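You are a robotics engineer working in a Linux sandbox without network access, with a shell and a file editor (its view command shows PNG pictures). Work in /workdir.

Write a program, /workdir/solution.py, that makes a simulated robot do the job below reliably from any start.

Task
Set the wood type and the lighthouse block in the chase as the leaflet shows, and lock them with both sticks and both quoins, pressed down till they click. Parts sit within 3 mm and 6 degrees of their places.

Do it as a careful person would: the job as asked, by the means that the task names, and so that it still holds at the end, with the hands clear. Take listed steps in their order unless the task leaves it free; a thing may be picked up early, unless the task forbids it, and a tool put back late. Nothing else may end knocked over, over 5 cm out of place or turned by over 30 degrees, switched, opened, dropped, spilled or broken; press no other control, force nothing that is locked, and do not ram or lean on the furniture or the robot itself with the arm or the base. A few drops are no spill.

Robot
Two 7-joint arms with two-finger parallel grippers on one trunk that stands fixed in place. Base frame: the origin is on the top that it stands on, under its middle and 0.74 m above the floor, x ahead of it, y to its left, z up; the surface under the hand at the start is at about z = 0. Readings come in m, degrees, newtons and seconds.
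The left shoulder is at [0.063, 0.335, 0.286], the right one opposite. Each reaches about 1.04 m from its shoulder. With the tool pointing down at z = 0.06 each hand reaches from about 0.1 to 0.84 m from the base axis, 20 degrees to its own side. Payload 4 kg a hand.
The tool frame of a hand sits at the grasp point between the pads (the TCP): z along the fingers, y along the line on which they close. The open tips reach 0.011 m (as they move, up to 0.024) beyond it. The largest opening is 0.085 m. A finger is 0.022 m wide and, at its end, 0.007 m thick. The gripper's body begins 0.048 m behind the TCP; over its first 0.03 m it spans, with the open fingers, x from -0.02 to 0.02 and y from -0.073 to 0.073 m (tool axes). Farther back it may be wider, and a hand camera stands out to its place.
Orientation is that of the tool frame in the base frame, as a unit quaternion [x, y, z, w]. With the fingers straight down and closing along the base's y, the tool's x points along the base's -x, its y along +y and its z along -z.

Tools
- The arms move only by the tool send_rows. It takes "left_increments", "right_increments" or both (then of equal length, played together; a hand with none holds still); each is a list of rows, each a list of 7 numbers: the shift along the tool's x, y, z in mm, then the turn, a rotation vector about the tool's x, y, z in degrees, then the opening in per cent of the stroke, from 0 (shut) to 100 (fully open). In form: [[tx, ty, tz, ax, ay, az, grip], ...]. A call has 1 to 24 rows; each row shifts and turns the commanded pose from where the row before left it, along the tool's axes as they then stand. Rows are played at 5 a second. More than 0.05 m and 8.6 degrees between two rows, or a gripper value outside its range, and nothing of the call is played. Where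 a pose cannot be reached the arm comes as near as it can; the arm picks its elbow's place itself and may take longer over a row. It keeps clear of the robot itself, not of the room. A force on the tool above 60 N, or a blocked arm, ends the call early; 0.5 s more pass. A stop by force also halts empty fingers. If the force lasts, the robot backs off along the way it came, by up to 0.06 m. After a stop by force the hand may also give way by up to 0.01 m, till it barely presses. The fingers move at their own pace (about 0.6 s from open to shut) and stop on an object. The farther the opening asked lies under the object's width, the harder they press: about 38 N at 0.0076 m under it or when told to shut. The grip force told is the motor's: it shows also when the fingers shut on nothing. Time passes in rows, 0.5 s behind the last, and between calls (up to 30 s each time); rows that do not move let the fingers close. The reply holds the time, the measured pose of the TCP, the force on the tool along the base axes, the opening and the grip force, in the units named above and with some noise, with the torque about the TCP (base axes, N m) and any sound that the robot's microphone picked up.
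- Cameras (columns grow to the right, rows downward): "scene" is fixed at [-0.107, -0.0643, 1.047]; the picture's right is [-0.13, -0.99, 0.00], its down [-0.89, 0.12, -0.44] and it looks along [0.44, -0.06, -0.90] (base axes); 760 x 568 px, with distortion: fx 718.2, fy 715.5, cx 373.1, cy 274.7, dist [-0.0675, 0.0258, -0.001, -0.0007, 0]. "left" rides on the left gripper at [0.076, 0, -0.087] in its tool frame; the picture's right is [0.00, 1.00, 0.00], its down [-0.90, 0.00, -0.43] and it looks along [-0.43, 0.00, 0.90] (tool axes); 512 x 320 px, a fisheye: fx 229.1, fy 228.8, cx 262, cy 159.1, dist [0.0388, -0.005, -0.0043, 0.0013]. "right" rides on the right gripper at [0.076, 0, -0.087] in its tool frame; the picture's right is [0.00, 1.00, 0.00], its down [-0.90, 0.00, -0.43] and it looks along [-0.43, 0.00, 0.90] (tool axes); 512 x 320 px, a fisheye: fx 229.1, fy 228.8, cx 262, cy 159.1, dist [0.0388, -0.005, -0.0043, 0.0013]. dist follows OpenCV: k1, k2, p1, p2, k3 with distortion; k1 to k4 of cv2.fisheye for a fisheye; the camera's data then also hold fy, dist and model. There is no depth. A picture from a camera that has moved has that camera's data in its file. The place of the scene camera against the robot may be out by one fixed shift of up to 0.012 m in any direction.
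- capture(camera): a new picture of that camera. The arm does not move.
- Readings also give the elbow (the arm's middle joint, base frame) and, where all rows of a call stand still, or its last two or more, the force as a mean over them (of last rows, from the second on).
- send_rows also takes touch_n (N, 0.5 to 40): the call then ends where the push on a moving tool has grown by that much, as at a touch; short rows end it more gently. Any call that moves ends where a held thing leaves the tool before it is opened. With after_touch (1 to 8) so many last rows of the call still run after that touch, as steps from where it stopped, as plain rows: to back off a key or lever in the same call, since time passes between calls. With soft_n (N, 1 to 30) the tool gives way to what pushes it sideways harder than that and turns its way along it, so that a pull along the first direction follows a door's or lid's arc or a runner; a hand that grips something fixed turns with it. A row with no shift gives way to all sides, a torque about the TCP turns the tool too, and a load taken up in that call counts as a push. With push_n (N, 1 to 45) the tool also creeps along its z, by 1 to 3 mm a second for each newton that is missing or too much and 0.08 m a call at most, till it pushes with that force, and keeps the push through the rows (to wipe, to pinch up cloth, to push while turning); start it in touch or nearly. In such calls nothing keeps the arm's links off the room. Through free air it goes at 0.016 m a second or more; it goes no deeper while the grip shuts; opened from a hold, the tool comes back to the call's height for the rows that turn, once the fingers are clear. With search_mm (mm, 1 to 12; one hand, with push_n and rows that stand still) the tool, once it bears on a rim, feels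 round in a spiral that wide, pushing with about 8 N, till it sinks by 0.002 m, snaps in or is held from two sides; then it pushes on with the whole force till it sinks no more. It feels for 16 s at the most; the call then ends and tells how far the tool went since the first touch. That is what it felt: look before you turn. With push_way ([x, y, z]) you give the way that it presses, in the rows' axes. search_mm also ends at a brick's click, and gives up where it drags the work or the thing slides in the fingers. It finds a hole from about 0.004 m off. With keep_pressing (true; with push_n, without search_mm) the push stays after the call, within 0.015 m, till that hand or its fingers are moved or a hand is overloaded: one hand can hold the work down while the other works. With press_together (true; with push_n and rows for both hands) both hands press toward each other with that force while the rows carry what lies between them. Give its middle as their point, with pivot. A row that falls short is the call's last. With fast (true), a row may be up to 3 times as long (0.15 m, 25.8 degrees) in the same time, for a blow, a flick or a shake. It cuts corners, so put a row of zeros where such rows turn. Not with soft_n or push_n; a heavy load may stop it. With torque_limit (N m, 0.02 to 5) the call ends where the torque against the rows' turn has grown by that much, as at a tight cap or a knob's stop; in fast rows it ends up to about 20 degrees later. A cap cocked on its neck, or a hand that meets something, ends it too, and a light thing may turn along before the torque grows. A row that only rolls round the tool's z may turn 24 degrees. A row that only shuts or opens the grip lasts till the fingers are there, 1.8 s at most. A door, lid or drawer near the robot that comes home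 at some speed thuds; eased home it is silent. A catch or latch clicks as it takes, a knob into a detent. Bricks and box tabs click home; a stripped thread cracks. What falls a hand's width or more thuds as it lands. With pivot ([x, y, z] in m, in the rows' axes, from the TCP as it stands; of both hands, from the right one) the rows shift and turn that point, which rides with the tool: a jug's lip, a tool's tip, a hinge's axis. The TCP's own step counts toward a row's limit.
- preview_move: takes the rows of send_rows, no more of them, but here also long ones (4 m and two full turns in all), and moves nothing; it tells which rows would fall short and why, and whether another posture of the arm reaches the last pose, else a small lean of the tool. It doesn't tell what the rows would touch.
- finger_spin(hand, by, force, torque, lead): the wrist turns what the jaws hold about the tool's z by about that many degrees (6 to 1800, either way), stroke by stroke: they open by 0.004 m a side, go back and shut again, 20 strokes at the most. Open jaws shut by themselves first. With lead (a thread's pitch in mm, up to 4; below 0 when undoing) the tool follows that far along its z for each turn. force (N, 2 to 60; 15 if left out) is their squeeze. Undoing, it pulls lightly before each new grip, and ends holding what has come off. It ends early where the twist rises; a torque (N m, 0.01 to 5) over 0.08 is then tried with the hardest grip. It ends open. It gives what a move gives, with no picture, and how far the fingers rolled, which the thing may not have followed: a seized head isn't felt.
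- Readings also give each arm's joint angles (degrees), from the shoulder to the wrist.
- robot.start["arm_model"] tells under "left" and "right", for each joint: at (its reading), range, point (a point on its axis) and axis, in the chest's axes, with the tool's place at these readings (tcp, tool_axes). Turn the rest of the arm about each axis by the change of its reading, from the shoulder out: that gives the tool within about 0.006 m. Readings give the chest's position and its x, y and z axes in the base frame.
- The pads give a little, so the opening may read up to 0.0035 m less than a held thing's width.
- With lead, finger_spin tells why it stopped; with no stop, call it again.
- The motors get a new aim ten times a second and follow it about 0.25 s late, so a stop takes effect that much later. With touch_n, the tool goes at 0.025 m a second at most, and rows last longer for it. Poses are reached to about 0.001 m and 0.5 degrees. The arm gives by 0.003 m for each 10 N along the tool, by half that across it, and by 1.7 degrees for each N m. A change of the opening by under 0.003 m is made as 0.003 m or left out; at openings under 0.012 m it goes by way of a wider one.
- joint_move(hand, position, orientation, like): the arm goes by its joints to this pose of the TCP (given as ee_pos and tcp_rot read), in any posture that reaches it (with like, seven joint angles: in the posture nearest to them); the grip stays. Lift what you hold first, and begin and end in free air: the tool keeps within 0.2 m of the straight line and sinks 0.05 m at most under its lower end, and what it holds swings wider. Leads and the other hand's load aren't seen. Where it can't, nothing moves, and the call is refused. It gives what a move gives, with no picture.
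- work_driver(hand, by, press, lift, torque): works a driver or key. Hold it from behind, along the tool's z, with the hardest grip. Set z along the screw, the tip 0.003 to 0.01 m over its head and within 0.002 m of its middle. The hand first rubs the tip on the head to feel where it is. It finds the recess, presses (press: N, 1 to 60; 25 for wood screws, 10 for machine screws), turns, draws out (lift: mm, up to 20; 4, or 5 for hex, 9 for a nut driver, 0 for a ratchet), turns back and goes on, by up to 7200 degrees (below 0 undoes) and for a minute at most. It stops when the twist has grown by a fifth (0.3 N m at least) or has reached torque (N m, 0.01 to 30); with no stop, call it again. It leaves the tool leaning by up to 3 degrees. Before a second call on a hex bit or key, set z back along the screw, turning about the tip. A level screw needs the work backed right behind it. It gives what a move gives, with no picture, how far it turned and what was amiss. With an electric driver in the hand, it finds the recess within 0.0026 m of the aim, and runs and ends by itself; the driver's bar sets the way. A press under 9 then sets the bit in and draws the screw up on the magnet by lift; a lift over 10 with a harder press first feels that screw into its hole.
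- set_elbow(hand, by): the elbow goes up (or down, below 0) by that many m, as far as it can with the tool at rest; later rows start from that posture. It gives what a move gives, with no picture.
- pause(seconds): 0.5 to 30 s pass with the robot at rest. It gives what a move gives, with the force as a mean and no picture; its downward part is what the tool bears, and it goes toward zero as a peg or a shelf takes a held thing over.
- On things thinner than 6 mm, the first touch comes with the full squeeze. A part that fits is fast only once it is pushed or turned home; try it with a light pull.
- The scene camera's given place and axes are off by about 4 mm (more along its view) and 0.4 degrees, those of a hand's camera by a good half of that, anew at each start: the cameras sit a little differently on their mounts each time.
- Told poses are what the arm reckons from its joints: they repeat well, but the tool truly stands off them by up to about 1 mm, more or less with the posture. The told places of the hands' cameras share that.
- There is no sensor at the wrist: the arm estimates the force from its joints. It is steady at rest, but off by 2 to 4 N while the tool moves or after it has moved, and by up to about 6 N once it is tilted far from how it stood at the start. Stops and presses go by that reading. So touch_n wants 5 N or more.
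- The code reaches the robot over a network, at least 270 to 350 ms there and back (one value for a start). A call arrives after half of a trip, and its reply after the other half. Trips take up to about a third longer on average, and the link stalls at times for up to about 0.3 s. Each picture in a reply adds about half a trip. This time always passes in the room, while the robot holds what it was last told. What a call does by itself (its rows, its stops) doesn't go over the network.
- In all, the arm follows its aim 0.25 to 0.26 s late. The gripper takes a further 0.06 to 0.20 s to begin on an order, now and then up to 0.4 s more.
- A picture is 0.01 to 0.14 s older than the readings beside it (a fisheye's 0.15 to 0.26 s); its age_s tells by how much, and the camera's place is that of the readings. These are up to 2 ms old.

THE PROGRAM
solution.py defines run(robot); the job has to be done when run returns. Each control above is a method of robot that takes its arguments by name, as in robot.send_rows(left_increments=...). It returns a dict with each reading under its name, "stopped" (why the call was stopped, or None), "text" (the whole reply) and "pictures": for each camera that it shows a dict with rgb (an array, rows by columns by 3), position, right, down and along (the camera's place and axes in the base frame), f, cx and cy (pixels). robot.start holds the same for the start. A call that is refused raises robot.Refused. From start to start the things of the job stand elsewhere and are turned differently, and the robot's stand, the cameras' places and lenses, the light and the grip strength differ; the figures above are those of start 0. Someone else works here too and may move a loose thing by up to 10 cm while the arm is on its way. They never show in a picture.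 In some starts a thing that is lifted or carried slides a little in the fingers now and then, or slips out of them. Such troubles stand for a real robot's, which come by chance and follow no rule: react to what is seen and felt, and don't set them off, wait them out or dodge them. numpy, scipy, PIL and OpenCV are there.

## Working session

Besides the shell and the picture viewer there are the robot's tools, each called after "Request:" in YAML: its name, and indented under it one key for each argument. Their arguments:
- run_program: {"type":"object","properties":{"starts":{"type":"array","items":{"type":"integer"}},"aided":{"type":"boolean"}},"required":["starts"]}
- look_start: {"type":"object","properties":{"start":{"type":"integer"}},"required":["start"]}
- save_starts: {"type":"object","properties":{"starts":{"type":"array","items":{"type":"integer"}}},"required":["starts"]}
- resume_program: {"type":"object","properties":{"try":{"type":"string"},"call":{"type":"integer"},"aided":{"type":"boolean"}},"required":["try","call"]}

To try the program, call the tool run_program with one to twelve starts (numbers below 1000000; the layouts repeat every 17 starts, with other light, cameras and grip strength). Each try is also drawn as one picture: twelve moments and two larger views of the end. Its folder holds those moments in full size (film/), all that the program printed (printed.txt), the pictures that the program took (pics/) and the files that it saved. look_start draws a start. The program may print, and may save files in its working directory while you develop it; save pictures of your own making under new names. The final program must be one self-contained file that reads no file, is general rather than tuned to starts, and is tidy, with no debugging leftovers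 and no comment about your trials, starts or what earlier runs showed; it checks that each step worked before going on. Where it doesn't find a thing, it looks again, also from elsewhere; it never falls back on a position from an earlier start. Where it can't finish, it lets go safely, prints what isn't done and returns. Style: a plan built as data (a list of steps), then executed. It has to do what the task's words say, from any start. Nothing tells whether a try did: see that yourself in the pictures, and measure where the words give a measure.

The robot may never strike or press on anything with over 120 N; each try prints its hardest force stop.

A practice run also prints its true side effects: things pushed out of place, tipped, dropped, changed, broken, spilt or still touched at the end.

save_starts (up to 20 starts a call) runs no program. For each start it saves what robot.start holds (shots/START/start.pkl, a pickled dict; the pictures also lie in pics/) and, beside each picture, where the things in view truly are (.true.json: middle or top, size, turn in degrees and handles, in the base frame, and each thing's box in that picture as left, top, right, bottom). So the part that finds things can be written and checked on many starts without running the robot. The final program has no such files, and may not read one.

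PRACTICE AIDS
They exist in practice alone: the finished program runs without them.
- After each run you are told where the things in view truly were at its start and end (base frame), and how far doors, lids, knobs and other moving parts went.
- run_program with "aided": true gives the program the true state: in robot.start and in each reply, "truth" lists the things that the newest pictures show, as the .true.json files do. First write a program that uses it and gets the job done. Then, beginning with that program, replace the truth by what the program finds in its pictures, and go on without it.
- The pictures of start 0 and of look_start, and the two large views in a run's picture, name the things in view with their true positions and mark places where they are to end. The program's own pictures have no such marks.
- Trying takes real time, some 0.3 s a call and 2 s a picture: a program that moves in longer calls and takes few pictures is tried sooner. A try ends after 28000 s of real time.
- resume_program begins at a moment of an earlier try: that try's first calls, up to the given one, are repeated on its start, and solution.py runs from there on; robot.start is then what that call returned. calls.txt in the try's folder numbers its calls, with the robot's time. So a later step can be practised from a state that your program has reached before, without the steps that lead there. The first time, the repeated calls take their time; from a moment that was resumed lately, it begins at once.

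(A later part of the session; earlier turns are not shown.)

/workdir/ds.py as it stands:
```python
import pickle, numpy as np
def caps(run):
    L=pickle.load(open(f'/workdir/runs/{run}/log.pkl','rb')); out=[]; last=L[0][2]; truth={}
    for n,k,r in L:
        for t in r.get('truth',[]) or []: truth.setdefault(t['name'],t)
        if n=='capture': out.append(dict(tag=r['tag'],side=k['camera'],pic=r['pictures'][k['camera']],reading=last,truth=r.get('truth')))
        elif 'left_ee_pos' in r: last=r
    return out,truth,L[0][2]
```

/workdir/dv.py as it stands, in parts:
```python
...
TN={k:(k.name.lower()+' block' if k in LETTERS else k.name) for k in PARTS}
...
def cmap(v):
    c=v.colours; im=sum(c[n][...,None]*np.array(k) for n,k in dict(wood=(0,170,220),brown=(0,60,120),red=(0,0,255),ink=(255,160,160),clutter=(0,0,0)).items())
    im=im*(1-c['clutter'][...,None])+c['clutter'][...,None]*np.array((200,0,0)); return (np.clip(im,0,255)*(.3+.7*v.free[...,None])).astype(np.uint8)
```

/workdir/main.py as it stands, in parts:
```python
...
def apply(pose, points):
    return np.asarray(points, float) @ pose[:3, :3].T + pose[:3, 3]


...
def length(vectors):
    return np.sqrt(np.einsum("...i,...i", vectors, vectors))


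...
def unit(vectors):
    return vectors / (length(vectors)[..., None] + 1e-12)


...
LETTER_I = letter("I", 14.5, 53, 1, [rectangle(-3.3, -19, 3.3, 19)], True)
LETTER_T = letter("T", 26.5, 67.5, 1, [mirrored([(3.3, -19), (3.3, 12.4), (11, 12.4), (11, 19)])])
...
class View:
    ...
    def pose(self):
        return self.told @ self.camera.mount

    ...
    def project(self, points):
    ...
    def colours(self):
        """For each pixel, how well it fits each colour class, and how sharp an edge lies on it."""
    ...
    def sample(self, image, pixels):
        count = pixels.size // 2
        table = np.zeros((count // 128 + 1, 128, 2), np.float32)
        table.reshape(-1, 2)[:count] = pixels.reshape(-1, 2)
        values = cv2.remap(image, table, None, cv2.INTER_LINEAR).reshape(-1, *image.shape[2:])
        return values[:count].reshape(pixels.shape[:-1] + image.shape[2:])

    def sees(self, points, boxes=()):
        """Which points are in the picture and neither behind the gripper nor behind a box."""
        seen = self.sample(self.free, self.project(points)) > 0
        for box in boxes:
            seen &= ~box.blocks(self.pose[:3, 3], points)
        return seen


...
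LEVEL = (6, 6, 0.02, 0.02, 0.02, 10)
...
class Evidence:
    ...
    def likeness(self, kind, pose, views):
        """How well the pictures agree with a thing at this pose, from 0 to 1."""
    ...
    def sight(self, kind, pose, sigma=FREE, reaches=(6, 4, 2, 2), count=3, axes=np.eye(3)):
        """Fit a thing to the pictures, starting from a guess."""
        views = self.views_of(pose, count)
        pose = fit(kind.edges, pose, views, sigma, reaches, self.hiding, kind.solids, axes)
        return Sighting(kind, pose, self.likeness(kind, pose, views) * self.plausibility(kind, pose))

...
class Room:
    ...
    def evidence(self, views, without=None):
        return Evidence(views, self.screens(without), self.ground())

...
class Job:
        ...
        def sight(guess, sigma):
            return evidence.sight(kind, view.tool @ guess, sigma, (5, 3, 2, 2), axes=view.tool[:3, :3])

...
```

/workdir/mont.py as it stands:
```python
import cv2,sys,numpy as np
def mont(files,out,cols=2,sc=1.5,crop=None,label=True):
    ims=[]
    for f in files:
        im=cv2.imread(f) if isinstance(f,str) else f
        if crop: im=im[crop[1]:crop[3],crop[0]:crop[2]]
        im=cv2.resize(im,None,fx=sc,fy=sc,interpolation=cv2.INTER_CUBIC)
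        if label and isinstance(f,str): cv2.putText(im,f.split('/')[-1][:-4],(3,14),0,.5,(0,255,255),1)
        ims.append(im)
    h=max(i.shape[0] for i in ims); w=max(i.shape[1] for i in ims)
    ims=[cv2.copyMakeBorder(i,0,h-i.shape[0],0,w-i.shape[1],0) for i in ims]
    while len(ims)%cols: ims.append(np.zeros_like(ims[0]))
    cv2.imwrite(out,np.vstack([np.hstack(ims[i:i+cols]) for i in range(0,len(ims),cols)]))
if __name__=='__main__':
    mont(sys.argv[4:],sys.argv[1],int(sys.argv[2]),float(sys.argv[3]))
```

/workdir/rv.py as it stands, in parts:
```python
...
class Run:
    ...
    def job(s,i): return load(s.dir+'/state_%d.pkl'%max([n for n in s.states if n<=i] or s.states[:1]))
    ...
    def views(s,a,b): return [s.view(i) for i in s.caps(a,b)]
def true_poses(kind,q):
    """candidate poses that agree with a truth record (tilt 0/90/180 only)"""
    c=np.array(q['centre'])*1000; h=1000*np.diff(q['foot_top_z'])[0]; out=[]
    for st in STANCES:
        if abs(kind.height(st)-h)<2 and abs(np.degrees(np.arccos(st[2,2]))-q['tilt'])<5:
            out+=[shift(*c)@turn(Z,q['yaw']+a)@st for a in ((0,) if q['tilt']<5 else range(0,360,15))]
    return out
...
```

```bash
cd /workdir && sed -n 270,520p src/h_job.py; cat devrun.py rv.py sm.sh ed.py
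```

```text
    def let_go(self, arm, spare):
        kind, grip = arm.held
        self.room.loose[kind] = Sighting(kind, arm.pose @ grip, CERTAIN)
        arm.held = None
        arm.fingers(np.abs(grip[1, :3]) @ kind.size + spare)

    def put_down(self, arm, step):
        """Put the held part on free ground, as nearly face up as the grasp allows."""
        kind, grip = arm.held
        width = kind.size[np.abs(grip[1, :3]).argmax()]
        grasp = Grasp(inverse(grip), width, width + 10, margin=-1.0)
        places = (self.planner.resting_place(arm, step, grasp, stance, arm.aim[:3, 3])
                  for _, stance in stances_for(kind, grasp))
        pose = next((pose for pose in places if pose is not None), None)
        if pose is None:
            return self.set_aside(arm)
        tool = pose @ grasp.tool
        self.travel(arm, moved(tool, (0, 0, 35)))
        with self.trying(arm, tool):
            height = -self.feel(arm, tool, -Z, leads=(3.0, 6.5, 10.0, 14.0), early=25)
            arm.move([moved(tool, (0, 0, height + 0.3))])
        self.let_go(arm, 10)
        arm.move([arm.aim @ shift(z=-HOVER)], step=12)

    def set_aside(self, arm):
        """Lower whatever the hand holds on to free ground, just as it hangs, and let go."""
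        kind, _ = arm.held
        spots, _ = self.planner.free_spots(kind)
        tools = [frame(arm.aim[:3, :3], spot + 20 * Z) for spot in sorted(
            spots, key=lambda spot: length(spot - arm.aim[:3, 3]))]
        tool = next((tool for tool in tools if arm.reaches([moved(tool, (0, 0, 70)), tool])), None)
        if tool is not None:
            self.travel(arm, moved(tool, (0, 0, 70)))
        arm.follow([moved(arm.aim, (0, 0, 15 - arm.aim[2, 3]))], step=3, touch_n=7)
        self.let_go(arm, 12)
        arm.move([arm.aim @ shift(z=-HOVER)], step=12)

    # Working in the chase

    def tool_for(self, step, grip, pose):
        """The tool pose for a pose of the held part in the chase, raised a little if the fingers need it."""
        forme = [Box(self.room.chase @ box.pose, box.half) for box in self.room.forme()] + self.room.ground()
        tool, fingers = self.room.chase @ pose @ inverse(grip), finger_points(step.across @ step.kind.size + 1)
        raised = [moved(tool, (0, 0, lift)) for lift in np.arange(0, 2.6, 0.5)]
        return next((tool for tool, room in zip(raised, clearance(raised, fingers, forme)) if room > 0.6), None)

    def can_insert(self, arm, step):
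        """Whether the held part can go straight in; its grip is then restated the right way round."""
        kind, held = arm.held
        for grip in (held @ flip for flip in kind.symmetries):
            if (grip[2, 2] < -0.985 and abs(grip[1, :3] @ step.across) > 0.99
                    and pad_area(kind, inverse(grip), step.across @ kind.size) >= 40
                    and self.planner.can_set(arm, step, grip)
                    and all(self.tool_for(step, grip, pose) is not None for pose in step.entry())):
                arm.held = kind, grip
                return True
        return False

    def insert(self, arm, step):
        kind, poses = step.kind, step.entry()
        hover = moved(self.tool_for(step, arm.held[1], poses[0]), (0, 0, 22))
        view = self.look_from(arm, hover)
        self.track_chase([view], [self.check_grip(arm, view)])
        if not self.can_insert(arm, step) or gap(self.tool_for(step, arm.held[1], poses[0]), hover)[0] > 32:
            raise Setback(f"the {kind.name} or the chase has shifted")
        arm.move([self.tool_for(step, arm.held[1], poses[0])], step=12, rest=1)
        path = []
        for move, pose in zip(step.way_in[1:], poses[1:]):
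            grip = arm.held[1]
            tool = self.tool_for(step, grip, pose)
            if tool is None:
                raise Setback(f"the {kind.name} sits too deep in the fingers")
            if move.feel is None:
                path.append(tool)
                continue
            way = (self.room.chase @ kind.place)[:3, :3] @ move.feel
            error = self.feel(arm, self.room.chase @ pose @ inverse(grip), way, path, (3.0, 6.0, 9.0),
                              9.0 if move.feel[2] else 3.5)
            arm.held, path = (kind, moved(grip, -error * way @ arm.pose[:3, :3])), []
        self.creep(arm, path, 17, step=2)
        self.let_go(arm, 4 if step.finish == "push" else 6)
        arm.move([moved(arm.aim, (0, 0, 20)), moved(arm.aim, (0, 0, 45))], step=(5, 13))

    def fingertip_paths(self, arm, opening, sides, tips):
        """Tool poses for fingertip places in the chase's frame, in the handier of two turns of the hand."""
        paths = [[self.room.chase @ shift(*tip) @ upright_tool(yaw) @ shift(z=-tip_reach(opening)) for tip in tips]
                 for yaw in (sides, sides + 180)]
        for hand in sorted(self.arms, key=lambda other: other is not arm):
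            now = hand.solve(hand.aim)[0][0, 6]
            for path in sorted(paths, key=lambda path: abs(hand.solve(path[0])[0][0, 6] - now)):
                if hand.reaches(path) and self.planner.hand_is_clear(path):
                    return hand, path
        raise Setback("no hand reaches into the chase there")

    def shove(self, arm, kind, pose, way):
        """Push a part that stands in the chase along -X or Y to its place, with the fingers' edges."""
        opening = 13.0 if way[0] else 0.0
        line = pose[:3, 3] * (1 - np.abs(way) - Z)
        start = line + ((apply(pose, kind.corners) @ way).min() - FINGER_HALF_WIDTH - 4) * way
        end = line + ((apply(kind.place, kind.corners) @ way).min() - FINGER_HALF_WIDTH) * way
        forme = [Box(self.room.chase @ box.pose, box.half) for box in self.room.forme()]
        for height in (FLOOR + 3, WALL + 2):
            tips = [start + 48 * Z, start + height * Z, end + height * Z,
                    end - 4 * way + height * Z, end - 6 * way + 48 * Z]
            hand, path = self.fingertip_paths(arm, opening, 0 if way[0] else 90, tips)
            if clearance(path, finger_points(opening), forme).min() > 1:
                break
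        else:
            raise Setback(f"there is no room to push the {kind.name}")
        hand.opening = opening
        self.travel(hand, path[0], rest=2)
        self.creep(hand, [path[1]], 9, step=5)
        self.feel(hand, path[2], self.room.chase[:3, :3] @ way)
        hand.move([path[3], path[3], path[4]], step=(2, 2, 13))

    def press(self, arm, step):
        """Press a stick down, or a quoin till it clicks, with the shut fingertips. Returns whether it went home."""
        kind, heights = step.kind, []
        top, to_click = FLOOR + kind.size[2], step.finish == "click"
        for share in (0, -0.4, 0.4) if to_click else (-0.6, 0.6) if kind is LONG_STICK else (0,):
            x, y, _ = apply(kind.place, (share * kind.half[0], -1 if to_click else -2.5, 0))
            arm, (above, below) = self.fingertip_paths(
                arm, 0, yaw_of(kind.place), [(x, y, top + 28), (x, y, top - 3)])
            arm.opening, clicks = 0, arm.clicks
            self.travel(arm, above, rest=2)
            arm.follow([below], step=2, touch_n=8)
            arm.send([arm.row(arm.aim, arm.aim)] * 10, push_n=45 if to_click else 25)
            heights.append(self.room.in_chase(arm.pose)[2, 3] - tip_reach(0) - top)
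            print("  press", kind.name, round(heights[-1], 2), arm.clicks - clicks)
            arm.aim = moved(arm.pose, (0, 0, -max(0, arm.force[2]) / STIFFNESS))
            arm.move([above], step=15, rest=2)
            if to_click and arm.clicks > clicks:
                self.room.locked.add(kind)
                return True
        return not to_click and max(heights) < 2

    def misplacement(self, kind, pose):
        """How far a part is from its place: the offset along the chase's axes, and the angle."""
        pose = min((self.room.in_chase(pose @ flip) for flip in kind.symmetries),
                   key=lambda pose: gap(pose, kind.place)[1])
        return pose[:3, 3] - kind.place[:3, 3], gap(pose, kind.place)[1]

    def check_place(self, arm, kind):
        """Look into the chase and fit a part at its place."""
        room = self.room
        view = self.look_from(arm, self.planner.viewpoint(arm, apply(room.chase, kind.place[:3, 3]), 165))
        self.track_chase([view], [Box(room.chase @ kind.place, kind.half + 2)])
        return room.evidence([view], kind).sight(kind, room.chase @ kind.place, LEVEL)

    def is_home(self, sighting):
        offset, angle = self.misplacement(sighting.kind, sighting.pose)
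        print("  home?", sighting.kind.name, np.round(offset, 1), round(angle, 1), round(sighting.score, 2))
        return sighting.score > LIKELY and (np.abs(offset) < (1.7, 2.3, 2)).all() and angle < 3

    def settle(self, arm, step, pose):
        """Push or press a part that stands in the chase to its place, and check it."""
        kind = step.kind
        if step.finish == "push":
            pose = self.room.in_chase(pose)
            if pose[1, 3] < kind.place[1, 3] - 3:
                self.shove(arm, kind, pose, Y)
                pose[1, 3] = kind.place[1, 3]
            self.shove(arm, kind, pose, -X)
        elif kind not in self.room.locked and not self.press(arm, step):
            raise Setback(f"the {kind.name} does not go home")
        self.room.loose[kind] = Sighting(kind, self.room.chase @ kind.place, CERTAIN)
        sighting = self.check_place(self.active, kind)
        if self.is_home(sighting):
            self.room.seated[kind] = kind.place
            del self.room.loose[kind]

    def nearly_home(self, step, pose):
        offset, angle = self.misplacement(step.kind, pose)
        if step.finish == "push":
            return -2.5 < offset[0] < 45 and -20 < offset[1] < 2.5 and abs(offset[2]) < 2.5 and angle < 25
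        return length(offset[:2]) < 2 and offset[2] < 6 and angle < 3

    # The steps

    def advance(self, step):
        """Do the next thing that brings a part nearer to being set."""
        arm = next((arm for arm in self.arms if arm.held), None)
        if arm is None:
            sighting = self.locate(step.kind)
            if self.nearly_home(step, sighting.pose):
                return self.settle(self.active, step, sighting.pose)
            arm, grasp = self.planner.direct(step, sighting.pose) or self.planner.staging(step, sighting.pose)
            self.pick(arm, sighting, grasp)
        if self.can_insert(arm, step):
            self.insert(arm, step)
            self.settle(arm, step, self.room.loose[step.kind].pose)
        else:
            self.put_down(arm, step)

    def recover(self):
        """After a setback, lift the working hand clear and see whether it still holds its part."""
        arm = self.active
        if arm is None:
            return
        if arm.held:
            kind, grip = arm.held
            arm.send([arm.row(arm.aim, arm.aim)] * 3)
            if arm.width < kind.size.min() - 6:
                below = arm.pose @ grip
                self.room.loose[kind] = Sighting(kind, moved(below, (0, 0, 15 - below[2, 3])), 0.0)
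                arm.held = None
        lag = arm.pose[:3, 3] - arm.aim[:3, 3]
        eased = moved(arm.aim, lag + 2 * unit(lag) * (length(lag) > 1.5))
        arm.follow([eased, eased, moved(eased, (0, 0, np.clip(95 - eased[2, 3], 10, 60)))], step=10, rest=2)

    def persist(self, action, attempts):
        """Repeat an action till it reports success, recovering from setbacks. Returns whether it did."""
        for _ in range(attempts):
            try:
                if action() is not False:
                    return True
            except Setback as setback:
                print(f"Setback: {setback}.")
                self.recover()
        return False

    def do(self, step):
        def advance():
            self.advance(step)
            return step.kind in self.room.seated

        return self.persist(advance, ATTEMPTS)

    def withdraw(self):
        """Put down whatever is still held and take the hands away."""
        for arm in self.arms:
            if arm.held:
                self.set_aside(arm)
        if self.active:
            self.travel(self.active, self.active.park)


def run(robot):
    job = Job(robot)
    if job.persist(job.unfold, 2) and job.persist(job.first_survey, 4):
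        for step in PLAN:
            if not job.do(step):
                break
    job.persist(job.withdraw, 3)
    undone = [step.kind.name for step in PLAN if step.kind not in job.room.seated]
    print("Not done: " + ", ".join(undone) + "." if undone else "The forme is set and locked.")
import sys,time,traceback,pickle,copy,glob,os; sys.path.insert(0,'/workdir')
import main; from main import *; from rec import Rec
np.set_printoptions(precision=1,suppress=True,linewidth=200)
LOG=open('trace.txt','w'); T0=time.time(); JOB=[None]; BASE=[0]
def nm(k): return k.name[7:] if k in LETTERS else ''.join(w[0] for w in k.name.split())
def log(*a): print(*a,file=LOG,flush=True)
class P(pickle.Pickler):
    def persistent_id(s,o):
        if isinstance(o,Kind) and o in PARTS: return o.name
        if isinstance(o,Rec): return 'robot'
def dump(job,f):
    v=job.views; job.views=[]
    with open(f,'wb') as o: P(o).dump(job)
    job.views=v
def load(f,r):
    class U(pickle.Unpickler):
        def persistent_load(s,n): return r if n=='robot' else next(k for k in PARTS if k.name==n)
    job=U(open(f,'rb')).load(); JOB[0]=job; return job
def instrument(r):
    N=lambda:len(r.log)-1+BASE[0]
    def tag():
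        j=JOB[0]
        return j and dict(chase=j.room.chase,held={a.side:(a.held[0].name,a.held[1]) for a in j.arms if a.held},aim={a.side:a.aim for a in j.arms})
    r.tagger=tag
    def wrap(cls,name,after):
        f=getattr(cls,name,None)
        if f is None: return
        def g(s,*a,**k):
            n=N()
            if cls is Job: JOB[0]=s
            if name=='do': dump(s,'state_%d.pkl'%n)
            try: x=f(s,*a,**k)
            except Setback as e: log('%d-%d'%(n,N()),name,'SETBACK'); raise
            log('%d-%d'%(n,N()),name,after(s,x,*a)); return x
        setattr(cls,name,g)
    def st(x): return 'None' if not x else '%s %.2f %s lean %.0f turns %d'%(nm(x.kind),x.score,x.centre.round(),lean_of(x.pose),turns_needed(x.kind,x.pose))
    wrap(Job,'find_loose',lambda s,x,*a:' '.join('%s%.2f'%(nm(k),v.score) for k,v in s.room.loose.items())+' t=%.0f'%(time.time()-T0))
    wrap(Job,'inspect',lambda s,x,*a:st(x))
    wrap(Job,'pick',lambda s,x,arm,si,g:'%s w %.1f/%.1f tz %.2f'%(arm.side,arm.width,g.width,arm.pose[2,2]))
    f=Job.check_grip
    def cg(s,arm,view):
        b=arm.held[1]; x=f(s,arm,view); d=arm.held[1]; log('   grip %.2f'%s.grip_score,d[:3,3]-b[:3,3],np.degrees(vector_of(d[:3,:3]@b[:3,:3].T))); return x
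    Job.check_grip=cg
    h=Job.track_chase
    def tc(s,*a):
        b=s.room.chase; h(s,*a); d=inverse(b)@s.room.chase; log('   chase %.2f'%s.chase_support,d[:2,3],'yaw %.2f'%yaw_of(d))
    Job.track_chase=tc
    for n in('put_down','set_aside','insert','shove','press','survey','calibrate_camera'): wrap(Job,n,lambda s,x,*a:'' if x is None else x)
    wrap(Job,'do',lambda s,x,step:'%s %s t=%.0f'%(nm(step.kind),x,time.time()-T0))
    main.print=lambda *a:(log(*a),str(a[0]).startswith(('  ','Setback')) or print(str(a[0])[:50]))
def run(robot,body=None):
    r=Rec(robot); r.log[0][1]['base']=BASE[0]; instrument(r)
    try: (body or main.run)(r)
    except Exception: traceback.print_exc(limit=-4,file=sys.stdout); traceback.print_exc(file=LOG)
    finally: r.save(); print('calls',len(r.log),'t %.0f cpu %.0f MB %d'%(time.time()-T0,time.process_time(),__import__('resource').getrusage(0).ru_maxrss/1024))
def resume(robot,state,count=99,prepare=None):
    BASE[0]=int(state.split('_')[-1][:-4])
    def body(r):
        job=load(state,r)
        if prepare: prepare(job)
        for step in [s for s in PLAN if s.kind not in job.room.seated][:count]:
            if not job.do(step): break
        job.withdraw()
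    run(robot,body)
"""helpers to get at the views and states of a run"""
import sys,pickle,glob,re
from st import *
from dv import draw,TN
from mont import mont
class Run:
    def __init__(s,name):
        s.dir=sorted(glob.glob('/workdir/runs/%s'%name))[-1]; s.L=pickle.load(open(s.dir+'/log.pkl','rb')); s.B=s.L[0][1].get('base',0)
        s.states=sorted(int(f.split('_')[-1][:-4]) for f in glob.glob(s.dir+'/state_*.pkl'))
        s.cams={a.side:a.camera for a in s.job(10**6).arms}
    def job(s,i): return load(s.dir+'/state_%d.pkl'%max([n for n in s.states if n<=i] or s.states[:1]))
    def caps(s,a,b): return [i for i in range(a,min(b+1,len(s.L)+s.B)) if s.L[i-s.B][0]=='capture']
    def view(s,i):
        n,k,r=s.L[i-s.B]; h=k['camera']; v=View(r['pictures'][h],s.cams[h]); v.raw=r['pictures'][h]['rgb']; v.side=h; v.i=i
        v.hide_gripper(s.L[i-s.B-1][2][h+'_grip_width']*1000); v.tag=r['tag']; v.truth={q['name']:q for q in r.get('truth') or []}; return v
    def views(s,a,b): return [s.view(i) for i in s.caps(a,b)]
def true_poses(kind,q):
    """candidate poses that agree with a truth record (tilt 0/90/180 only)"""
    c=np.array(q['centre'])*1000; h=1000*np.diff(q['foot_top_z'])[0]; out=[]
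    for st in STANCES:
        if abs(kind.height(st)-h)<2 and abs(np.degrees(np.arccos(st[2,2]))-q['tilt'])<5:
            out+=[shift(*c)@turn(Z,q['yaw']+a)@st for a in ((0,) if q['tilt']<5 else range(0,360,15))]
    return out
def show(vs,kind,pose,r=50,cols=5,extra=()):
    mont([draw(v,[(kind.edges,pose,[Box(pose@b.pose,b.half) for b in kind.solids]),*extra],3,(pose[:3,3],r),True) for v in vs],'/workdir/v/a.png',cols,1)
# summary of a batch: sm.sh 014
for R in $(ls -d /workdir/runs/$1_start* | sort -V); do echo "== ${R##*/}: $(grep -c 'do .* True' $R/trace.txt) set; $(grep ' do ' $R/trace.txt | tail -1)"; grep -B1 -h '^Setback\|Error' $R/trace.txt | grep -v '^--' | sed 's/the commanded pose.*//; s/Setback: //; s/ SETBACK//; s/was stopped: stopped in row [0-9]* ([a-z]* hand)//' | paste - - | awk '{k=$0; sub(/^[0-9-]* /,"",k); if(k==p){n++}else{if(n>0)print "      (+" n ")"; n=0; print "  " substr($0,1,130)}; p=k} END{if(n>0)print "      (+" n ")"}' | head -${2:-12}; done
def sub(f,a,b):
    f='/workdir/src/'+f+'.py'; s=open(f).read(); assert a in s,(f,a[:50]); open(f,'w').write(s.replace(a,b,1))
def span(f,a,b,new):
    f='/workdir/src/'+f+'.py'; s=open(f).read(); i=s.index(a); j=s.index(b,i+1) if b else len(s); open(f,'w').write(s[:i]+new+s[j:])
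```

```bash
cd /workdir && cat cs3.py st.py dv.py par.sh t2.py t3.py; ls runs; bash sm.sh 014 14
```

```text
from rv import *
np.set_printoptions(precision=2)
S={}
for f in sorted(glob.glob('v/cs_*.pkl')):
    R=Run(f[5:-4]); V={}
    for i,n,pose,tilt in pickle.load(open(f,'rb')):
        v=V.get(i) or R.view(i); V={i:v}; k=K[n]; ev=Evidence([v]); s=ev.likeness(k,pose,[v])
        g=('letter' if k in LETTERS else n.split()[-1])+('' if tilt<5 else ' side')
        S.setdefault(g,[]).append(np.r_[s,ev.detail])
for g,a in sorted(S.items()): a=np.array(a); print('%-12s n=%3d'%(g,len(a)),'score p5/p25/p50',np.percentile(a[:,0],(5,25,50)),'terms p10',np.percentile(a[:,1:],10,axis=0))
import sys,pickle,time
from main import *
np.set_printoptions(precision=1,suppress=True,linewidth=200)
K={k.name:k for k in PARTS}
class U(pickle.Unpickler):
    def persistent_load(s,n): return K.get(n)
def load(f): return U(open(f,'rb')).load()
from main import *
from ds import caps
import glob
np.set_printoptions(precision=2,suppress=True,linewidth=170)
RUNS=[r[14:] for r in sorted(glob.glob('/workdir/runs/00[56]*'))]
def rpose(r,h): return frame(Rotation.from_quat(r[h+'_tcp_rot']).as_matrix(),np.array(r[h+'_ee_pos'])*1000)
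def loadrun(run):
    c,t,s=caps(run); cams={h:Camera(rpose(s,h),s['pictures'][h]) for h in('left','right')}; V=[]
    for x in c:
        if x['side']=='scene': continue
        v=View(x['pic'],cams[x['side']]); v.hide_gripper(x['reading'][x['side']+'_grip_width']*1000); v.tag=x['tag']; v.side=x['side']; v.raw=x['pic']['rgb']; v.truth={q['name']:q for q in x['truth'] or []}; V.append(v)
    return V,t,cams
def tpose(t): return shift(*np.array(t['centre'])*1000)@turn(Z,t['yaw'])
def draw(v,items,sc=3,crop=None,mask=False):
    im=cv2.resize(v.raw[...,::-1],None,fx=sc,fy=sc,interpolation=cv2.INTER_CUBIC).copy()
    if mask:
        m=cv2.resize(v.free,None,fx=sc,fy=sc,interpolation=0); im[m==0]=im[m==0]//2+np.array([0,0,70],np.uint8)
    for e,T,bx in items:
        f=match(e,T,v,2,bx)
        for p,w,m in zip(v.project(f.points),f.weight,f.misfit):
            cv2.circle(im,tuple(((p+.5)*sc*16-8).round().astype(int)),14,(0,255,0) if w>.4 and abs(m)<.9 else (255,0,255),-1,cv2.LINE_AA,4)
    if crop is not None:
        c,r=crop; c=(v.project(np.array(c))*sc).astype(int); r=int(r*sc); im=cv2.copyMakeBorder(im,r*3,r*3,r*3,r*3,0); c=np.clip(c,-2*r,np.array(im.shape[1::-1])-4*r)+3*r; im=im[c[1]-r:c[1]+r,c[0]-r:c[0]+r]
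    return im
import pickle,os
_C={}
def calrun(run):
    V,t,cams=loadrun(run); f='/workdir/v/cal_%s.pkl'%run
    if os.path.exists(f): m=pickle.load(open(f,'rb'))
    else:
        m={}
        for h in cams:
            vs=[v for v in V if v.side==h and v.tag=='chase']
            if vs: m['chase']=calibrate(cams[h],CHASE_EDGES,moved(tpose(t['iron chase']),(0,0,-10)),vs,CHASE_WALLS); m[h]=cams[h].mount
        pickle.dump(m,open(f,'wb'))
    for h in cams:
        if h in m: cams[h].mount=m[h]
        cams[h].balance([v for v in V if v.side==h and v.tag=='survey'])
    return V,t,cams,m['chase']
def rect(v,T,hx,hy,res=10,im=None):
    xs=np.arange(-hx*res,hx*res)/res+.5/res; ys=-(np.arange(-hy*res,hy*res)/res+.5/res)
    P=np.stack([*np.meshgrid(xs,ys),np.zeros((len(ys),len(xs)))],-1); px=v.project(apply(T,P)).astype(np.float32)
    return cv2.remap(v.raw if im is None else im,px,None,cv2.INTER_CUBIC)
TN={k:(k.name.lower()+' block' if k in LETTERS else k.name) for k in PARTS}
def tp(k,q):
    T=tpose(q)
    return T@turn(Z,90) if k is SHORT_QUOIN else T
def cmap(v):
    c=v.colours; im=sum(c[n][...,None]*np.array(k) for n,k in dict(wood=(0,170,220),brown=(0,60,120),red=(0,0,255),ink=(255,160,160),clutter=(0,0,0)).items())
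    im=im*(1-c['clutter'][...,None])+c['clutter'][...,None]*np.array((200,0,0)); return (np.clip(im,0,255)*(.3+.7*v.free[...,None])).astype(np.uint8)
export OMP_NUM_THREADS=1 OPENBLAS_NUM_THREADS=1
(timeout 500 python $1 005_start0 005_start5 005_start7 006_start18 006_start20 > v/o1.txt 2>&1 &  timeout 500 python $1 006_start21 006_start26 006_start29 006_start32 006_start33 > v/o2.txt 2>&1; wait); cat v/o1.txt v/o2.txt
from dv import *; import mont,time,sys
def tilt(k,T): return min(np.degrees(np.arccos(np.clip((T@f)[2,2],-1,1))) for f in k.symmetries)
def nm(k): return k.name[7:] if k in LETTERS else ''.join(w[0] for w in k.name.split())
def report(F,t):
    for k in PARTS:
        q=t[TN[k]]
        if k not in F: print(nm(k),'MISSING(%d)'%q['tilt'],end='; '); continue
        s=F[k]; e=np.linalg.norm(s.pose[:3,3]-np.array(q['centre'])*1000); tt=q['tilt'] if k.figure else min(q['tilt'],180-q['tilt'])
        print(nm(k),'%.2f'%s.score+(' d%.0f'%e if e>3.5 else '')+(' t%.0f/%d'%(tilt(k,s.pose),tt) if abs(tilt(k,s.pose)-tt)>6 else ''),end='; ')
    print()
def world(run):
    V,t,cams,Tc=calrun(run); S=[v for v in V if v.tag=='survey']
    for v in S: t.update(v.truth)
    P=Plan(S,(60,-700),(640,500),12.,5.); E=Evidence(S)
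    s=E.find_leaflet(P); d=inverse(tpose(t['forme leaflet']))@s.pose@shift(y=-150)
    print(run[4:],'leaf %.2f'%s.score,d[:2,3].round(),end=' ')
    B=E.find_flat(BOARD,P,2); B=[B[0],next(b for b in B if not b.overlaps(B[0]))]
    return V,S,t,[Box.spanning((-210,-150,-100),(210,150,0),s.pose)],[Box.spanning((-110,-125,-40),(110,125,4.5),b.pose) for b in B]+[Box.spanning((-103,-71,-30),(103,71,6),Tc)]
if __name__=='__main__':
  for run in RUNS if len(sys.argv)<2 else sys.argv[1:]:
    V,S,t,hide,gr=world(run)
    t0=time.time(); F={s.kind:s for s in Evidence(S,hide,gr).find_parts(PARTS,(60,-680),(560,480))}
    print('%.0fs'%(time.time()-t0),end=' '); report(F,t)
from t2 import *
for run in sys.argv[1:]:
    V,S,t,hide,gr=world(run); print()
    for k in PARTS:
        vs=[v for v in V if v.tag==TN[k] and TN[k] in v.truth]
        if not vs: continue
        q=vs[0].truth[TN[k]]; E=Evidence(vs,hide,gr); c=np.array(q['centre'])*1000
        R=E.explain(c+(3,-4,0),[o for o in PARTS if o.colour==k.colour],q['tilt']>20 and k.colour=='wood')
        tt=q['tilt'] if k.figure else min(q['tilt'],180-q['tilt'])
        if not R: print(nm(k),'none',end='; '); continue
        s=R[0]; e=np.linalg.norm(s.centre-c)
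        o=[r for r in R if r.kind is not s.kind]
        print(nm(k)+('' if s.kind is k else '!='+nm(s.kind)),'%.2f'%s.score+(' d%.0f'%e if e>2 else '')+(' t%.0f/%d'%(tilt(k,s.pose),tt) if abs(tilt(k,s.pose)-tt)>4 else '')+(' (%s %.2f)'%(nm(o[0].kind),o[0].score) if o else ''),end='; ')
    print()
002_start0
003_start0
004_start0
005_start0
005_start5
005_start7
006_start18
006_start20
006_start21
006_start26
006_start29
006_start32
006_start33
007_start1
008_start0
009_start0
010_start0
011_start0
012_start0
013_start1
013_start2
013_start5
014_start2
014_start3
014_start4
014_start5
014_start6
014_start7
014_start8
014_start9
== 014_start2: 12 set; 392-451 do sq True t=1292
  91-92 insert	the right arm : the held thing left the tool; 
  229-234 pick	the left arm : the held thing left the tool; 
  274-276 pick	the lighthouse block does not lie as it did.
== 014_start3: 12 set; 440-493 do sq True t=1443
  321-322 put_down	the right arm : the held thing left the tool; 
== 014_start4: 6 set; 225-678 do T False t=2839
  259-262 pick	the letter T does not lie as it did.
      (+3)
  397-403 pick	the fingers did not close on the letter T.
      (+1)
  461-464 pick	the letter T does not lie as it did.
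      (+1)
  540-562 survey 	the letter T is nowhere to be seen.
  595-598 pick	the letter T does not lie as it did.
      (+2)
== 014_start5: 7 set; 393-463 do lb False t=1522
  27-38 calibrate_camera	the chase is not where it was.
  249-251 pick	the left arm was stopped: the arm fell short.
  421-423 inspect lb 0.64 [ 350. -388.   20.] lean 0 turns 0	no hand can get at the lighthouse block.
  424-426 inspect lb 0.69 [ 350. -388.   20.] lean 0 turns 0	no hand can get at the lighthouse block.
  427-429 inspect lb 0.58 [ 350. -388.   20.] lean 0 turns 0	no hand can get at the lighthouse block.
  430-432 inspect lb 0.69 [ 350. -388.   21.] lean 0 turns 0	no hand can get at the lighthouse block.
  433-435 inspect lb 0.66 [ 350. -388.   20.] lean 0 turns 0	no hand can get at the lighthouse block.
  436-438 inspect lb 0.63 [ 350. -388.   20.] lean 0 turns 0	no hand can get at the lighthouse block.
  439-441 inspect lb 0.69 [ 350. -388.   20.] lean 0 turns 0	no hand can get at the lighthouse block.
  442-444 inspect lb 0.58 [ 350. -388.   20.] lean 0 turns 0	no hand can get at the lighthouse block.
  445-447 inspect lb 0.63 [ 350. -388.   20.] lean 0 turns 0	no hand can get at the lighthouse block.
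  448-450 inspect lb 0.69 [ 350. -388.   20.] lean 0 turns 0	no hand can get at the lighthouse block.
  451-453 inspect lb 0.68 [ 350. -388.   20.] lean 0 turns 0	no hand can get at the lighthouse block.
      (+1)
== 014_start6: 12 set; 400-453 do sq True t=1324
== 014_start7: 12 set; 515-588 do sq True t=1620
  27-39 calibrate_camera	the chase is not where it was.
      (+1)
  276-281 inspect	the right arm has no free route.
  390-393 insert	the long stick or the chase has shifted.
== 014_start8: 12 set; 379-431 do sq True t=1151
== 014_start9: 12 set; 359-402 do sq True t=1112
```

```bash
cd /workdir && sed -n '/do I/,$p' runs/014_start4/trace.txt | head -40; grep -n "inspect [IET] " runs/014_start[457]/trace.txt | head -50; cat cs.py
```

```text
201-225 do I True t=603
225-235 inspect T 0.32 [213. 365.  14.] lean 0 turns 1
235-242 pick right w 43.9/44.0 tz -0.97
  felt [-0. -0. -1.] 3.0 -0.2
242-247 put_down 
247-259 inspect T 0.24 [328. 200.  22.] lean 1 turns 1
259-262 pick SETBACK
Setback: the letter T does not lie as it did.
263-269 inspect None
   chase 0.67 [-0.5  0.2] yaw 0.13
292-292 find_loose ls0.42 lb0.57 lq0.53 ss0.72 sq0.57 T0.15 t=908
269-292 survey 
292-302 inspect T 0.35 [328. 200.  22.] lean 0 turns 1
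302-304 pick SETBACK
Setback: the letter T does not lie as it did.
305-311 inspect None
   chase 0.62 [0.1 0.3] yaw -0.01
333-333 find_loose lq0.56 ss0.63 ls0.72 sq0.71 lb0.26 T0.20 t=1111
311-333 survey 
333-344 inspect T 0.34 [328. 200.  22.] lean 0 turns 1
344-347 pick SETBACK
Setback: the letter T does not lie as it did.
348-358 inspect T 0.22 [329. 200.  22.] lean 0 turns 1
358-360 pick SETBACK
Setback: the letter T does not lie as it did.
361-367 inspect None
   chase 0.65 [ 0.2 -0.1] yaw 0.11
389-389 find_loose ss0.76 lq0.65 sq0.66 ls0.65 lb0.29 T0.19 t=1465
367-389 survey 
389-397 inspect T 0.16 [ 286. -320.   22.] lean 0 turns 1
397-403 pick SETBACK
Setback: the fingers did not close on the letter T.
404-414 inspect T 0.16 [ 288. -321.   22.] lean 0 turns 1
414-420 pick SETBACK
Setback: the fingers did not close on the letter T.
421-429 inspect None
   chase 0.65 [-0.7  0.6] yaw -0.14
452-452 find_loose lb0.44 ls0.55 lq0.64 sq0.71 ss0.46 T0.18 t=1664
429-452 survey 
452-461 inspect T 0.43 [328. 200.  22.] lean 0 turns 1
runs/014_start4/trace.txt:45:146-148 inspect E 0.66 [249. 213.  20.] lean 0 turns 0
runs/014_start4/trace.txt:72:201-205 inspect I 0.59 [348. 255.  20.] lean 0 turns 0
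runs/014_start4/trace.txt:85:225-235 inspect T 0.32 [213. 365.  14.] lean 0 turns 1
runs/014_start4/trace.txt:89:247-259 inspect T 0.24 [328. 200.  22.] lean 1 turns 1
runs/014_start4/trace.txt:96:292-302 inspect T 0.35 [328. 200.  22.] lean 0 turns 1
runs/014_start4/trace.txt:103:333-344 inspect T 0.34 [328. 200.  22.] lean 0 turns 1
runs/014_start4/trace.txt:106:348-358 inspect T 0.22 [329. 200.  22.] lean 0 turns 1
runs/014_start4/trace.txt:113:389-397 inspect T 0.16 [ 286. -320.   22.] lean 0 turns 1
runs/014_start4/trace.txt:116:404-414 inspect T 0.16 [ 288. -321.   22.] lean 0 turns 1
runs/014_start4/trace.txt:123:452-461 inspect T 0.43 [328. 200.  22.] lean 0 turns 1
runs/014_start4/trace.txt:130:493-504 inspect T 0.40 [328. 200.  22.] lean 0 turns 1
runs/014_start4/trace.txt:145:585-595 inspect T 0.41 [328. 200.  22.] lean 0 turns 1
runs/014_start4/trace.txt:152:627-638 inspect T 0.35 [328. 200.  22.] lean 0 turns 1
runs/014_start4/trace.txt:155:642-651 inspect T 0.16 [326. 197.  23.] lean 4 turns 2
runs/014_start4/trace.txt:158:655-665 inspect T 0.18 [329. 201.  22.] lean 3 turns 2
runs/014_start5/trace.txt:50:193-195 inspect E 0.73 [176.  60.  20.] lean 0 turns 0
runs/014_start5/trace.txt:74:240-249 inspect I 0.15 [130. 238.  11.] lean 0 turns 2
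runs/014_start5/trace.txt:81:283-297 inspect I 0.28 [124. 239.   7.] lean 0 turns 1
runs/014_start5/trace.txt:85:309-318 inspect I 0.31 [270.  81.  17.] lean 0 turns 1
runs/014_start5/trace.txt:89:333-335 inspect I 0.59 [311.  82.  20.] lean 0 turns 0
runs/014_start5/trace.txt:101:354-356 inspect T 0.58 [163. 173.  20.] lean 0 turns 0
runs/014_start5/trace.txt:105:369-371 inspect T 0.66 [270.  81.  20.] lean 1 turns 0
runs/014_start7/trace.txt:44:198-202 inspect E 0.71 [158. 202.  20.] lean 0 turns 0
runs/014_start7/trace.txt:68:252-254 inspect I 0.48 [221. 227.  20.] lean 0 turns 0
runs/014_start7/trace.txt:82:282-292 inspect T 0.54 [114.  39.  13.] lean 0 turns 1
runs/014_start7/trace.txt:86:306-315 inspect T 0.42 [270.  59.  22.] lean 0 turns 1
runs/014_start7/trace.txt:90:329-331 inspect T 0.72 [351.  60.  20.] lean 0 turns 0
"""collect true-pose sightings from aided runs -> v/cs_RUN.pkl : (capture, kind name, pose)"""
from rv import *
import os
for name in sys.argv[1:]:
    if os.path.exists('v/cs_%s.pkl'%name): continue
    R=Run(name); out=[]; memo={}
    for line in open(R.dir+'/trace.txt'):
        m=re.match(r'(\d+)-(\d+) (inspect|pick)',line)
        if not m: continue
        a,b=int(m[1]),int(m[2]); vs=R.views(a+1,b)
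        if not vs: continue
        job=R.job(a); job.room.chase=vs[0].tag['chase']
        for k in PARTS:
            if k in job.room.seated: continue
            near=[v for v in vs if TN[k] in v.truth and length(np.array(v.truth[TN[k]]['centre'])*1000-v.pose[:3,3])<230 and v.sees(np.array(v.truth[TN[k]]['centre'])*1000+corners((-20,-20,0),(20,20,0))).all()]
            if not near: continue
            q=near[0].truth[TN[k]]; key=(k.name,tuple(q['centre']),q['yaw'],q['tilt']); ev=job.room.evidence(near)
            if key not in memo:
                ps=true_poses(k,q)
                if not ps: continue
                def merit(s): ev.likeness(k,s.pose,near); return ev.detail[3]*(.3+ev.detail[0])*(.3+ev.detail[1])
                memo[key]=max((ev.sight(k,p,LEVEL) for p in ps),key=merit).pose
            pose=ev.sight(k,memo[key],LEVEL).pose
            out+=[(v.i,k.name,pose,q['tilt']) for v in near]
    pickle.dump(out,open('v/cs_%s.pkl'%name,'wb')); print(name,len(out))
```

```bash
cd /workdir && cat > t7.py <<'E'
from rv import *
from dv import cmap
np.set_printoptions(precision=2)
def side(run,a,b,k):
    R=Run(run); vs=R.views(a,b); job=R.job(a); job.room.chase=vs[0].tag['chase']; ev=job.room.evidence(vs)
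    q=next(v.truth[TN[k]] for v in vs if TN[k] in v.truth)
    def merit(s): ev.likeness(k,s.pose,vs); return ev.detail[3]*(.3+ev.detail[0])*(.3+ev.detail[1])
    s=max((ev.sight(k,p,LEVEL,count=5) for p in true_poses(k,q)),key=merit)
    return vs,ev,s
if __name__=='__main__':
  ims=[]
  for run,a,b,k in (('014_start4',248,262,LETTER_T),('014_start4',226,238,LETTER_T),('014_start5',284,300,LETTER_I),('014_start7',283,295,LETTER_T)):
    vs,ev,s=side(run,a,b,k); print(run,'%.2f'%s.score,s.centre)
    for v in vs[:5]:
        l=ev.likeness(k,s.pose,[v]); print('  ',v.i,'%.2f'%l,ev.detail,'facing %.2f'%(unit(v.pose[:3,3]-s.centre)@s.pose[:3,2]))
        c=v.project(s.centre).astype(int); r=45
        def crop(im): im=cv2.copyMakeBorder(im,r,r,r,r,0); return cv2.resize(im[c[1]:c[1]+2*r,c[0]:c[0]+2*r],None,fx=2,fy=2,interpolation=cv2.INTER_CUBIC)
        ims.append(np.concatenate([crop(v.raw[...,::-1]),crop(cmap(v))],0))
    ims+=[ims[-1]*0]*(5-len(vs[:5]))
  mont(ims,'/workdir/v/a.png',10,1)
E
python t7.py
```

```text
014_start4 0.52 [328.18 200.02  22.  ]
   252 0.43 [0.91 0.77 1.   0.73] facing 0.53
   254 0.35 [1.   0.69 1.   0.63] facing -0.17
   257 0.31 [0.99 0.5  1.   0.68] facing 0.24
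   259 0.24 [1.   0.38 1.   0.72] facing -0.44
   262 0.59 [0.98 0.87 1.   0.78] facing 0.93
014_start4 0.32 [212.87 364.56  13.  ]
   229 0.24 [0.85 0.54 1.   0.67] facing 0.46
   231 0.32 [0.99 0.47 1.   0.79] facing -0.28
   233 0.29 [0.88 0.59 1.   0.69] facing 0.38
   235 0.23 [0.98 0.42 1.   0.65] facing -0.22
014_start5 0.31 [124.46 239.47   7.  ]
   288 0.52 [0.99 0.69 1.   0.97] facing -0.01
   291 0.12 [0.99 0.2  1.   0.7 ] facing -0.21
   293 0.26 [0.96 0.51 1.   0.62] facing 0.27
   297 0.29 [0.97 0.5  1.   0.7 ] facing -0.39
014_start7 0.53 [114.26  39.34  13.  ]
   285 0.44 [1.   0.89 1.   0.55] facing 0.21
   288 0.28 [1.   0.37 1.   0.87] facing -0.46
   292 0.41 [1.   0.9  1.   0.52] facing 0.19
```

View /workdir/v/a.png

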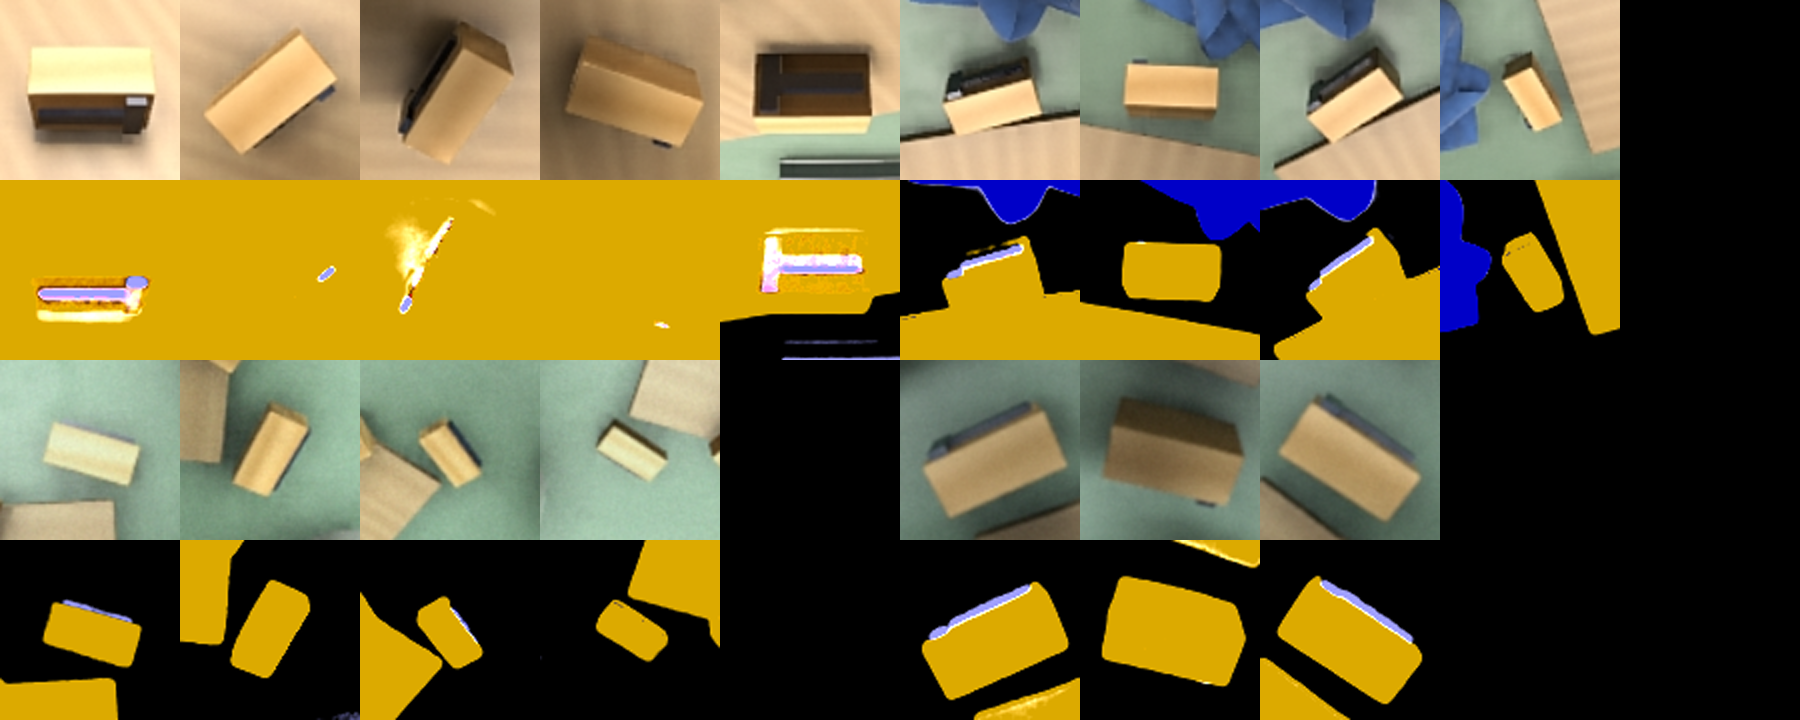

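```bash
cd /workdir && cat > t8.py <<'E'
from t7 import *
for run,a,b,k in (('014_start4',248,262,LETTER_T),('014_start4',226,238,LETTER_T),('014_start5',241,249,LETTER_I),('014_start5',284,300,LETTER_I),('014_start7',283,295,LETTER_T)):
    vs,ev,s=side(run,a,b,k); print(run,'%.2f'%s.score,s.centre)
    for v in vs[:5]:
        skin=apply(s.pose,k.skin); n=k.normals@s.pose[:3,:3].T; eye=v.pose[:3,3]
        area=np.maximum((n*unit(eye-skin)).sum(1)-.15,0)*v.sees(skin,[Box(s.pose@b.pose,b.half) for b in k.solids])*k.inked
        if area.sum()<1: continue
        r,g,b_=np.moveaxis(v.rgb*v.camera.gain,2,0); t=r+g+b_+15; loc=cv2.GaussianBlur(t,(0,0),6)
        px=v.project(skin[area>0]); f=lambda im:np.percentile(v.sample(im.astype(np.float32),px),(20,50,80))
        print('  ',v.i,'area %.0f'%(area.sum()*(250/length(eye-s.centre))**2),'tot',f(t).round(),'rel',f(t/loc),'warm',f((r-b_)/t),'verd',f((g-(r+b_)/2)/t*10),'ink',f(v.colours['ink']))
E
python t8.py
```

```text
014_start4 0.52 [328.18 200.02  22.  ]
   252 area 53 tot [136. 147. 172.] rel [0.51 0.67 0.75] warm [0.   0.09 0.14] verd [-0.18 -0.05  0.  ] ink [0.42 0.93 1.  ]
   254 area 5 tot [231. 239. 239.] rel [0.5  0.52 0.52] warm [0.02 0.02 0.03] verd [-0.09 -0.06 -0.05] ink [0.99 1.   1.  ]
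   257 area 32 tot [ 70. 118. 183.] rel [0.34 0.64 0.76] warm [0.11 0.13 0.15] verd [0.02 0.09 0.13] ink [0.15 0.48 0.94]
   259 area 4 tot [251. 265. 278.] rel [0.64 0.67 0.69] warm [0.14 0.14 0.15] verd [0.06 0.07 0.08] ink [0.07 0.16 0.26]
   262 area 69 tot [124. 128. 150.] rel [0.54 0.85 0.93] warm [0.07 0.09 0.1 ] verd [-0.13 -0.02  0.03] ink [1. 1. 1.]
014_start4 0.32 [212.87 364.56  13.  ]
   229 area 27 tot [103. 113. 153.] rel [0.39 0.48 0.56] warm [-0.02 -0.    0.02] verd [0.03 0.32 0.47] ink [0.   0.01 1.  ]
   231 area 3 tot [323. 328. 333.] rel [0.69 0.7  0.71] warm [0.08 0.08 0.08] verd [0.14 0.17 0.2 ] ink [0.23 0.43 0.55]
   233 area 24 tot [124. 148. 218.] rel [0.45 0.52 0.69] warm [-0.01 -0.    0.01] verd [0.06 0.27 0.52] ink [0.   0.12 0.99]
   235 area 2 tot [356. 374. 384.] rel [0.7  0.73 0.75] warm [0.07 0.07 0.09] verd [0.27 0.3  0.34] ink [0.   0.   0.02]
014_start5 0.19 [124.75 239.51   7.  ]
   244 area 13 tot [297. 314. 328.] rel [0.66 0.7  0.73] warm [0.09 0.1  0.1 ] verd [0.24 0.31 0.33] ink [0. 0. 0.]
   246 area 8 tot [198. 216. 227.] rel [0.51 0.57 0.62] warm [-0.05 -0.    0.02] verd [0.12 0.28 0.35] ink [0.   0.2  0.82]
   249 area 8 tot [552. 568. 574.] rel [0.88 0.91 0.94] warm [0.04 0.04 0.05] verd [0.19 0.2  0.24] ink [0.07 0.2  0.28]
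014_start5 0.31 [124.46 239.47   7.  ]
   288 area 15 tot [451. 493. 514.] rel [0.81 0.85 0.88] warm [0.02 0.02 0.02] verd [0.09 0.11 0.14] ink [0.69 0.86 0.95]
   291 area 13 tot [314. 322. 333.] rel [0.64 0.66 0.68] warm [0.08 0.08 0.09] verd [0.26 0.27 0.31] ink [0.   0.   0.02]
   293 area 8 tot [192. 218. 233.] rel [0.48 0.56 0.59] warm [-0.05 -0.01  0.04] verd [0.14 0.3  0.41] ink [0.   0.05 0.7 ]
014_start7 0.53 [114.26  39.34  13.  ]
   285 area 31 tot [181. 225. 242.] rel [0.6  0.73 0.78] warm [-0.03 -0.03 -0.02] verd [-0.01  0.01  0.15] ink [0.64 1.   1.  ]
   288 area 5 tot [329. 335. 339.] rel [0.86 0.86 0.88] warm [0.1  0.11 0.11] verd [0.14 0.17 0.17] ink [0.1  0.15 0.21]
   292 area 30 tot [261. 268. 279.] rel [0.75 0.77 0.78] warm [-0.03 -0.02 -0.01] verd [-0.03 -0.01  0.01] ink [1. 1. 1.]
```

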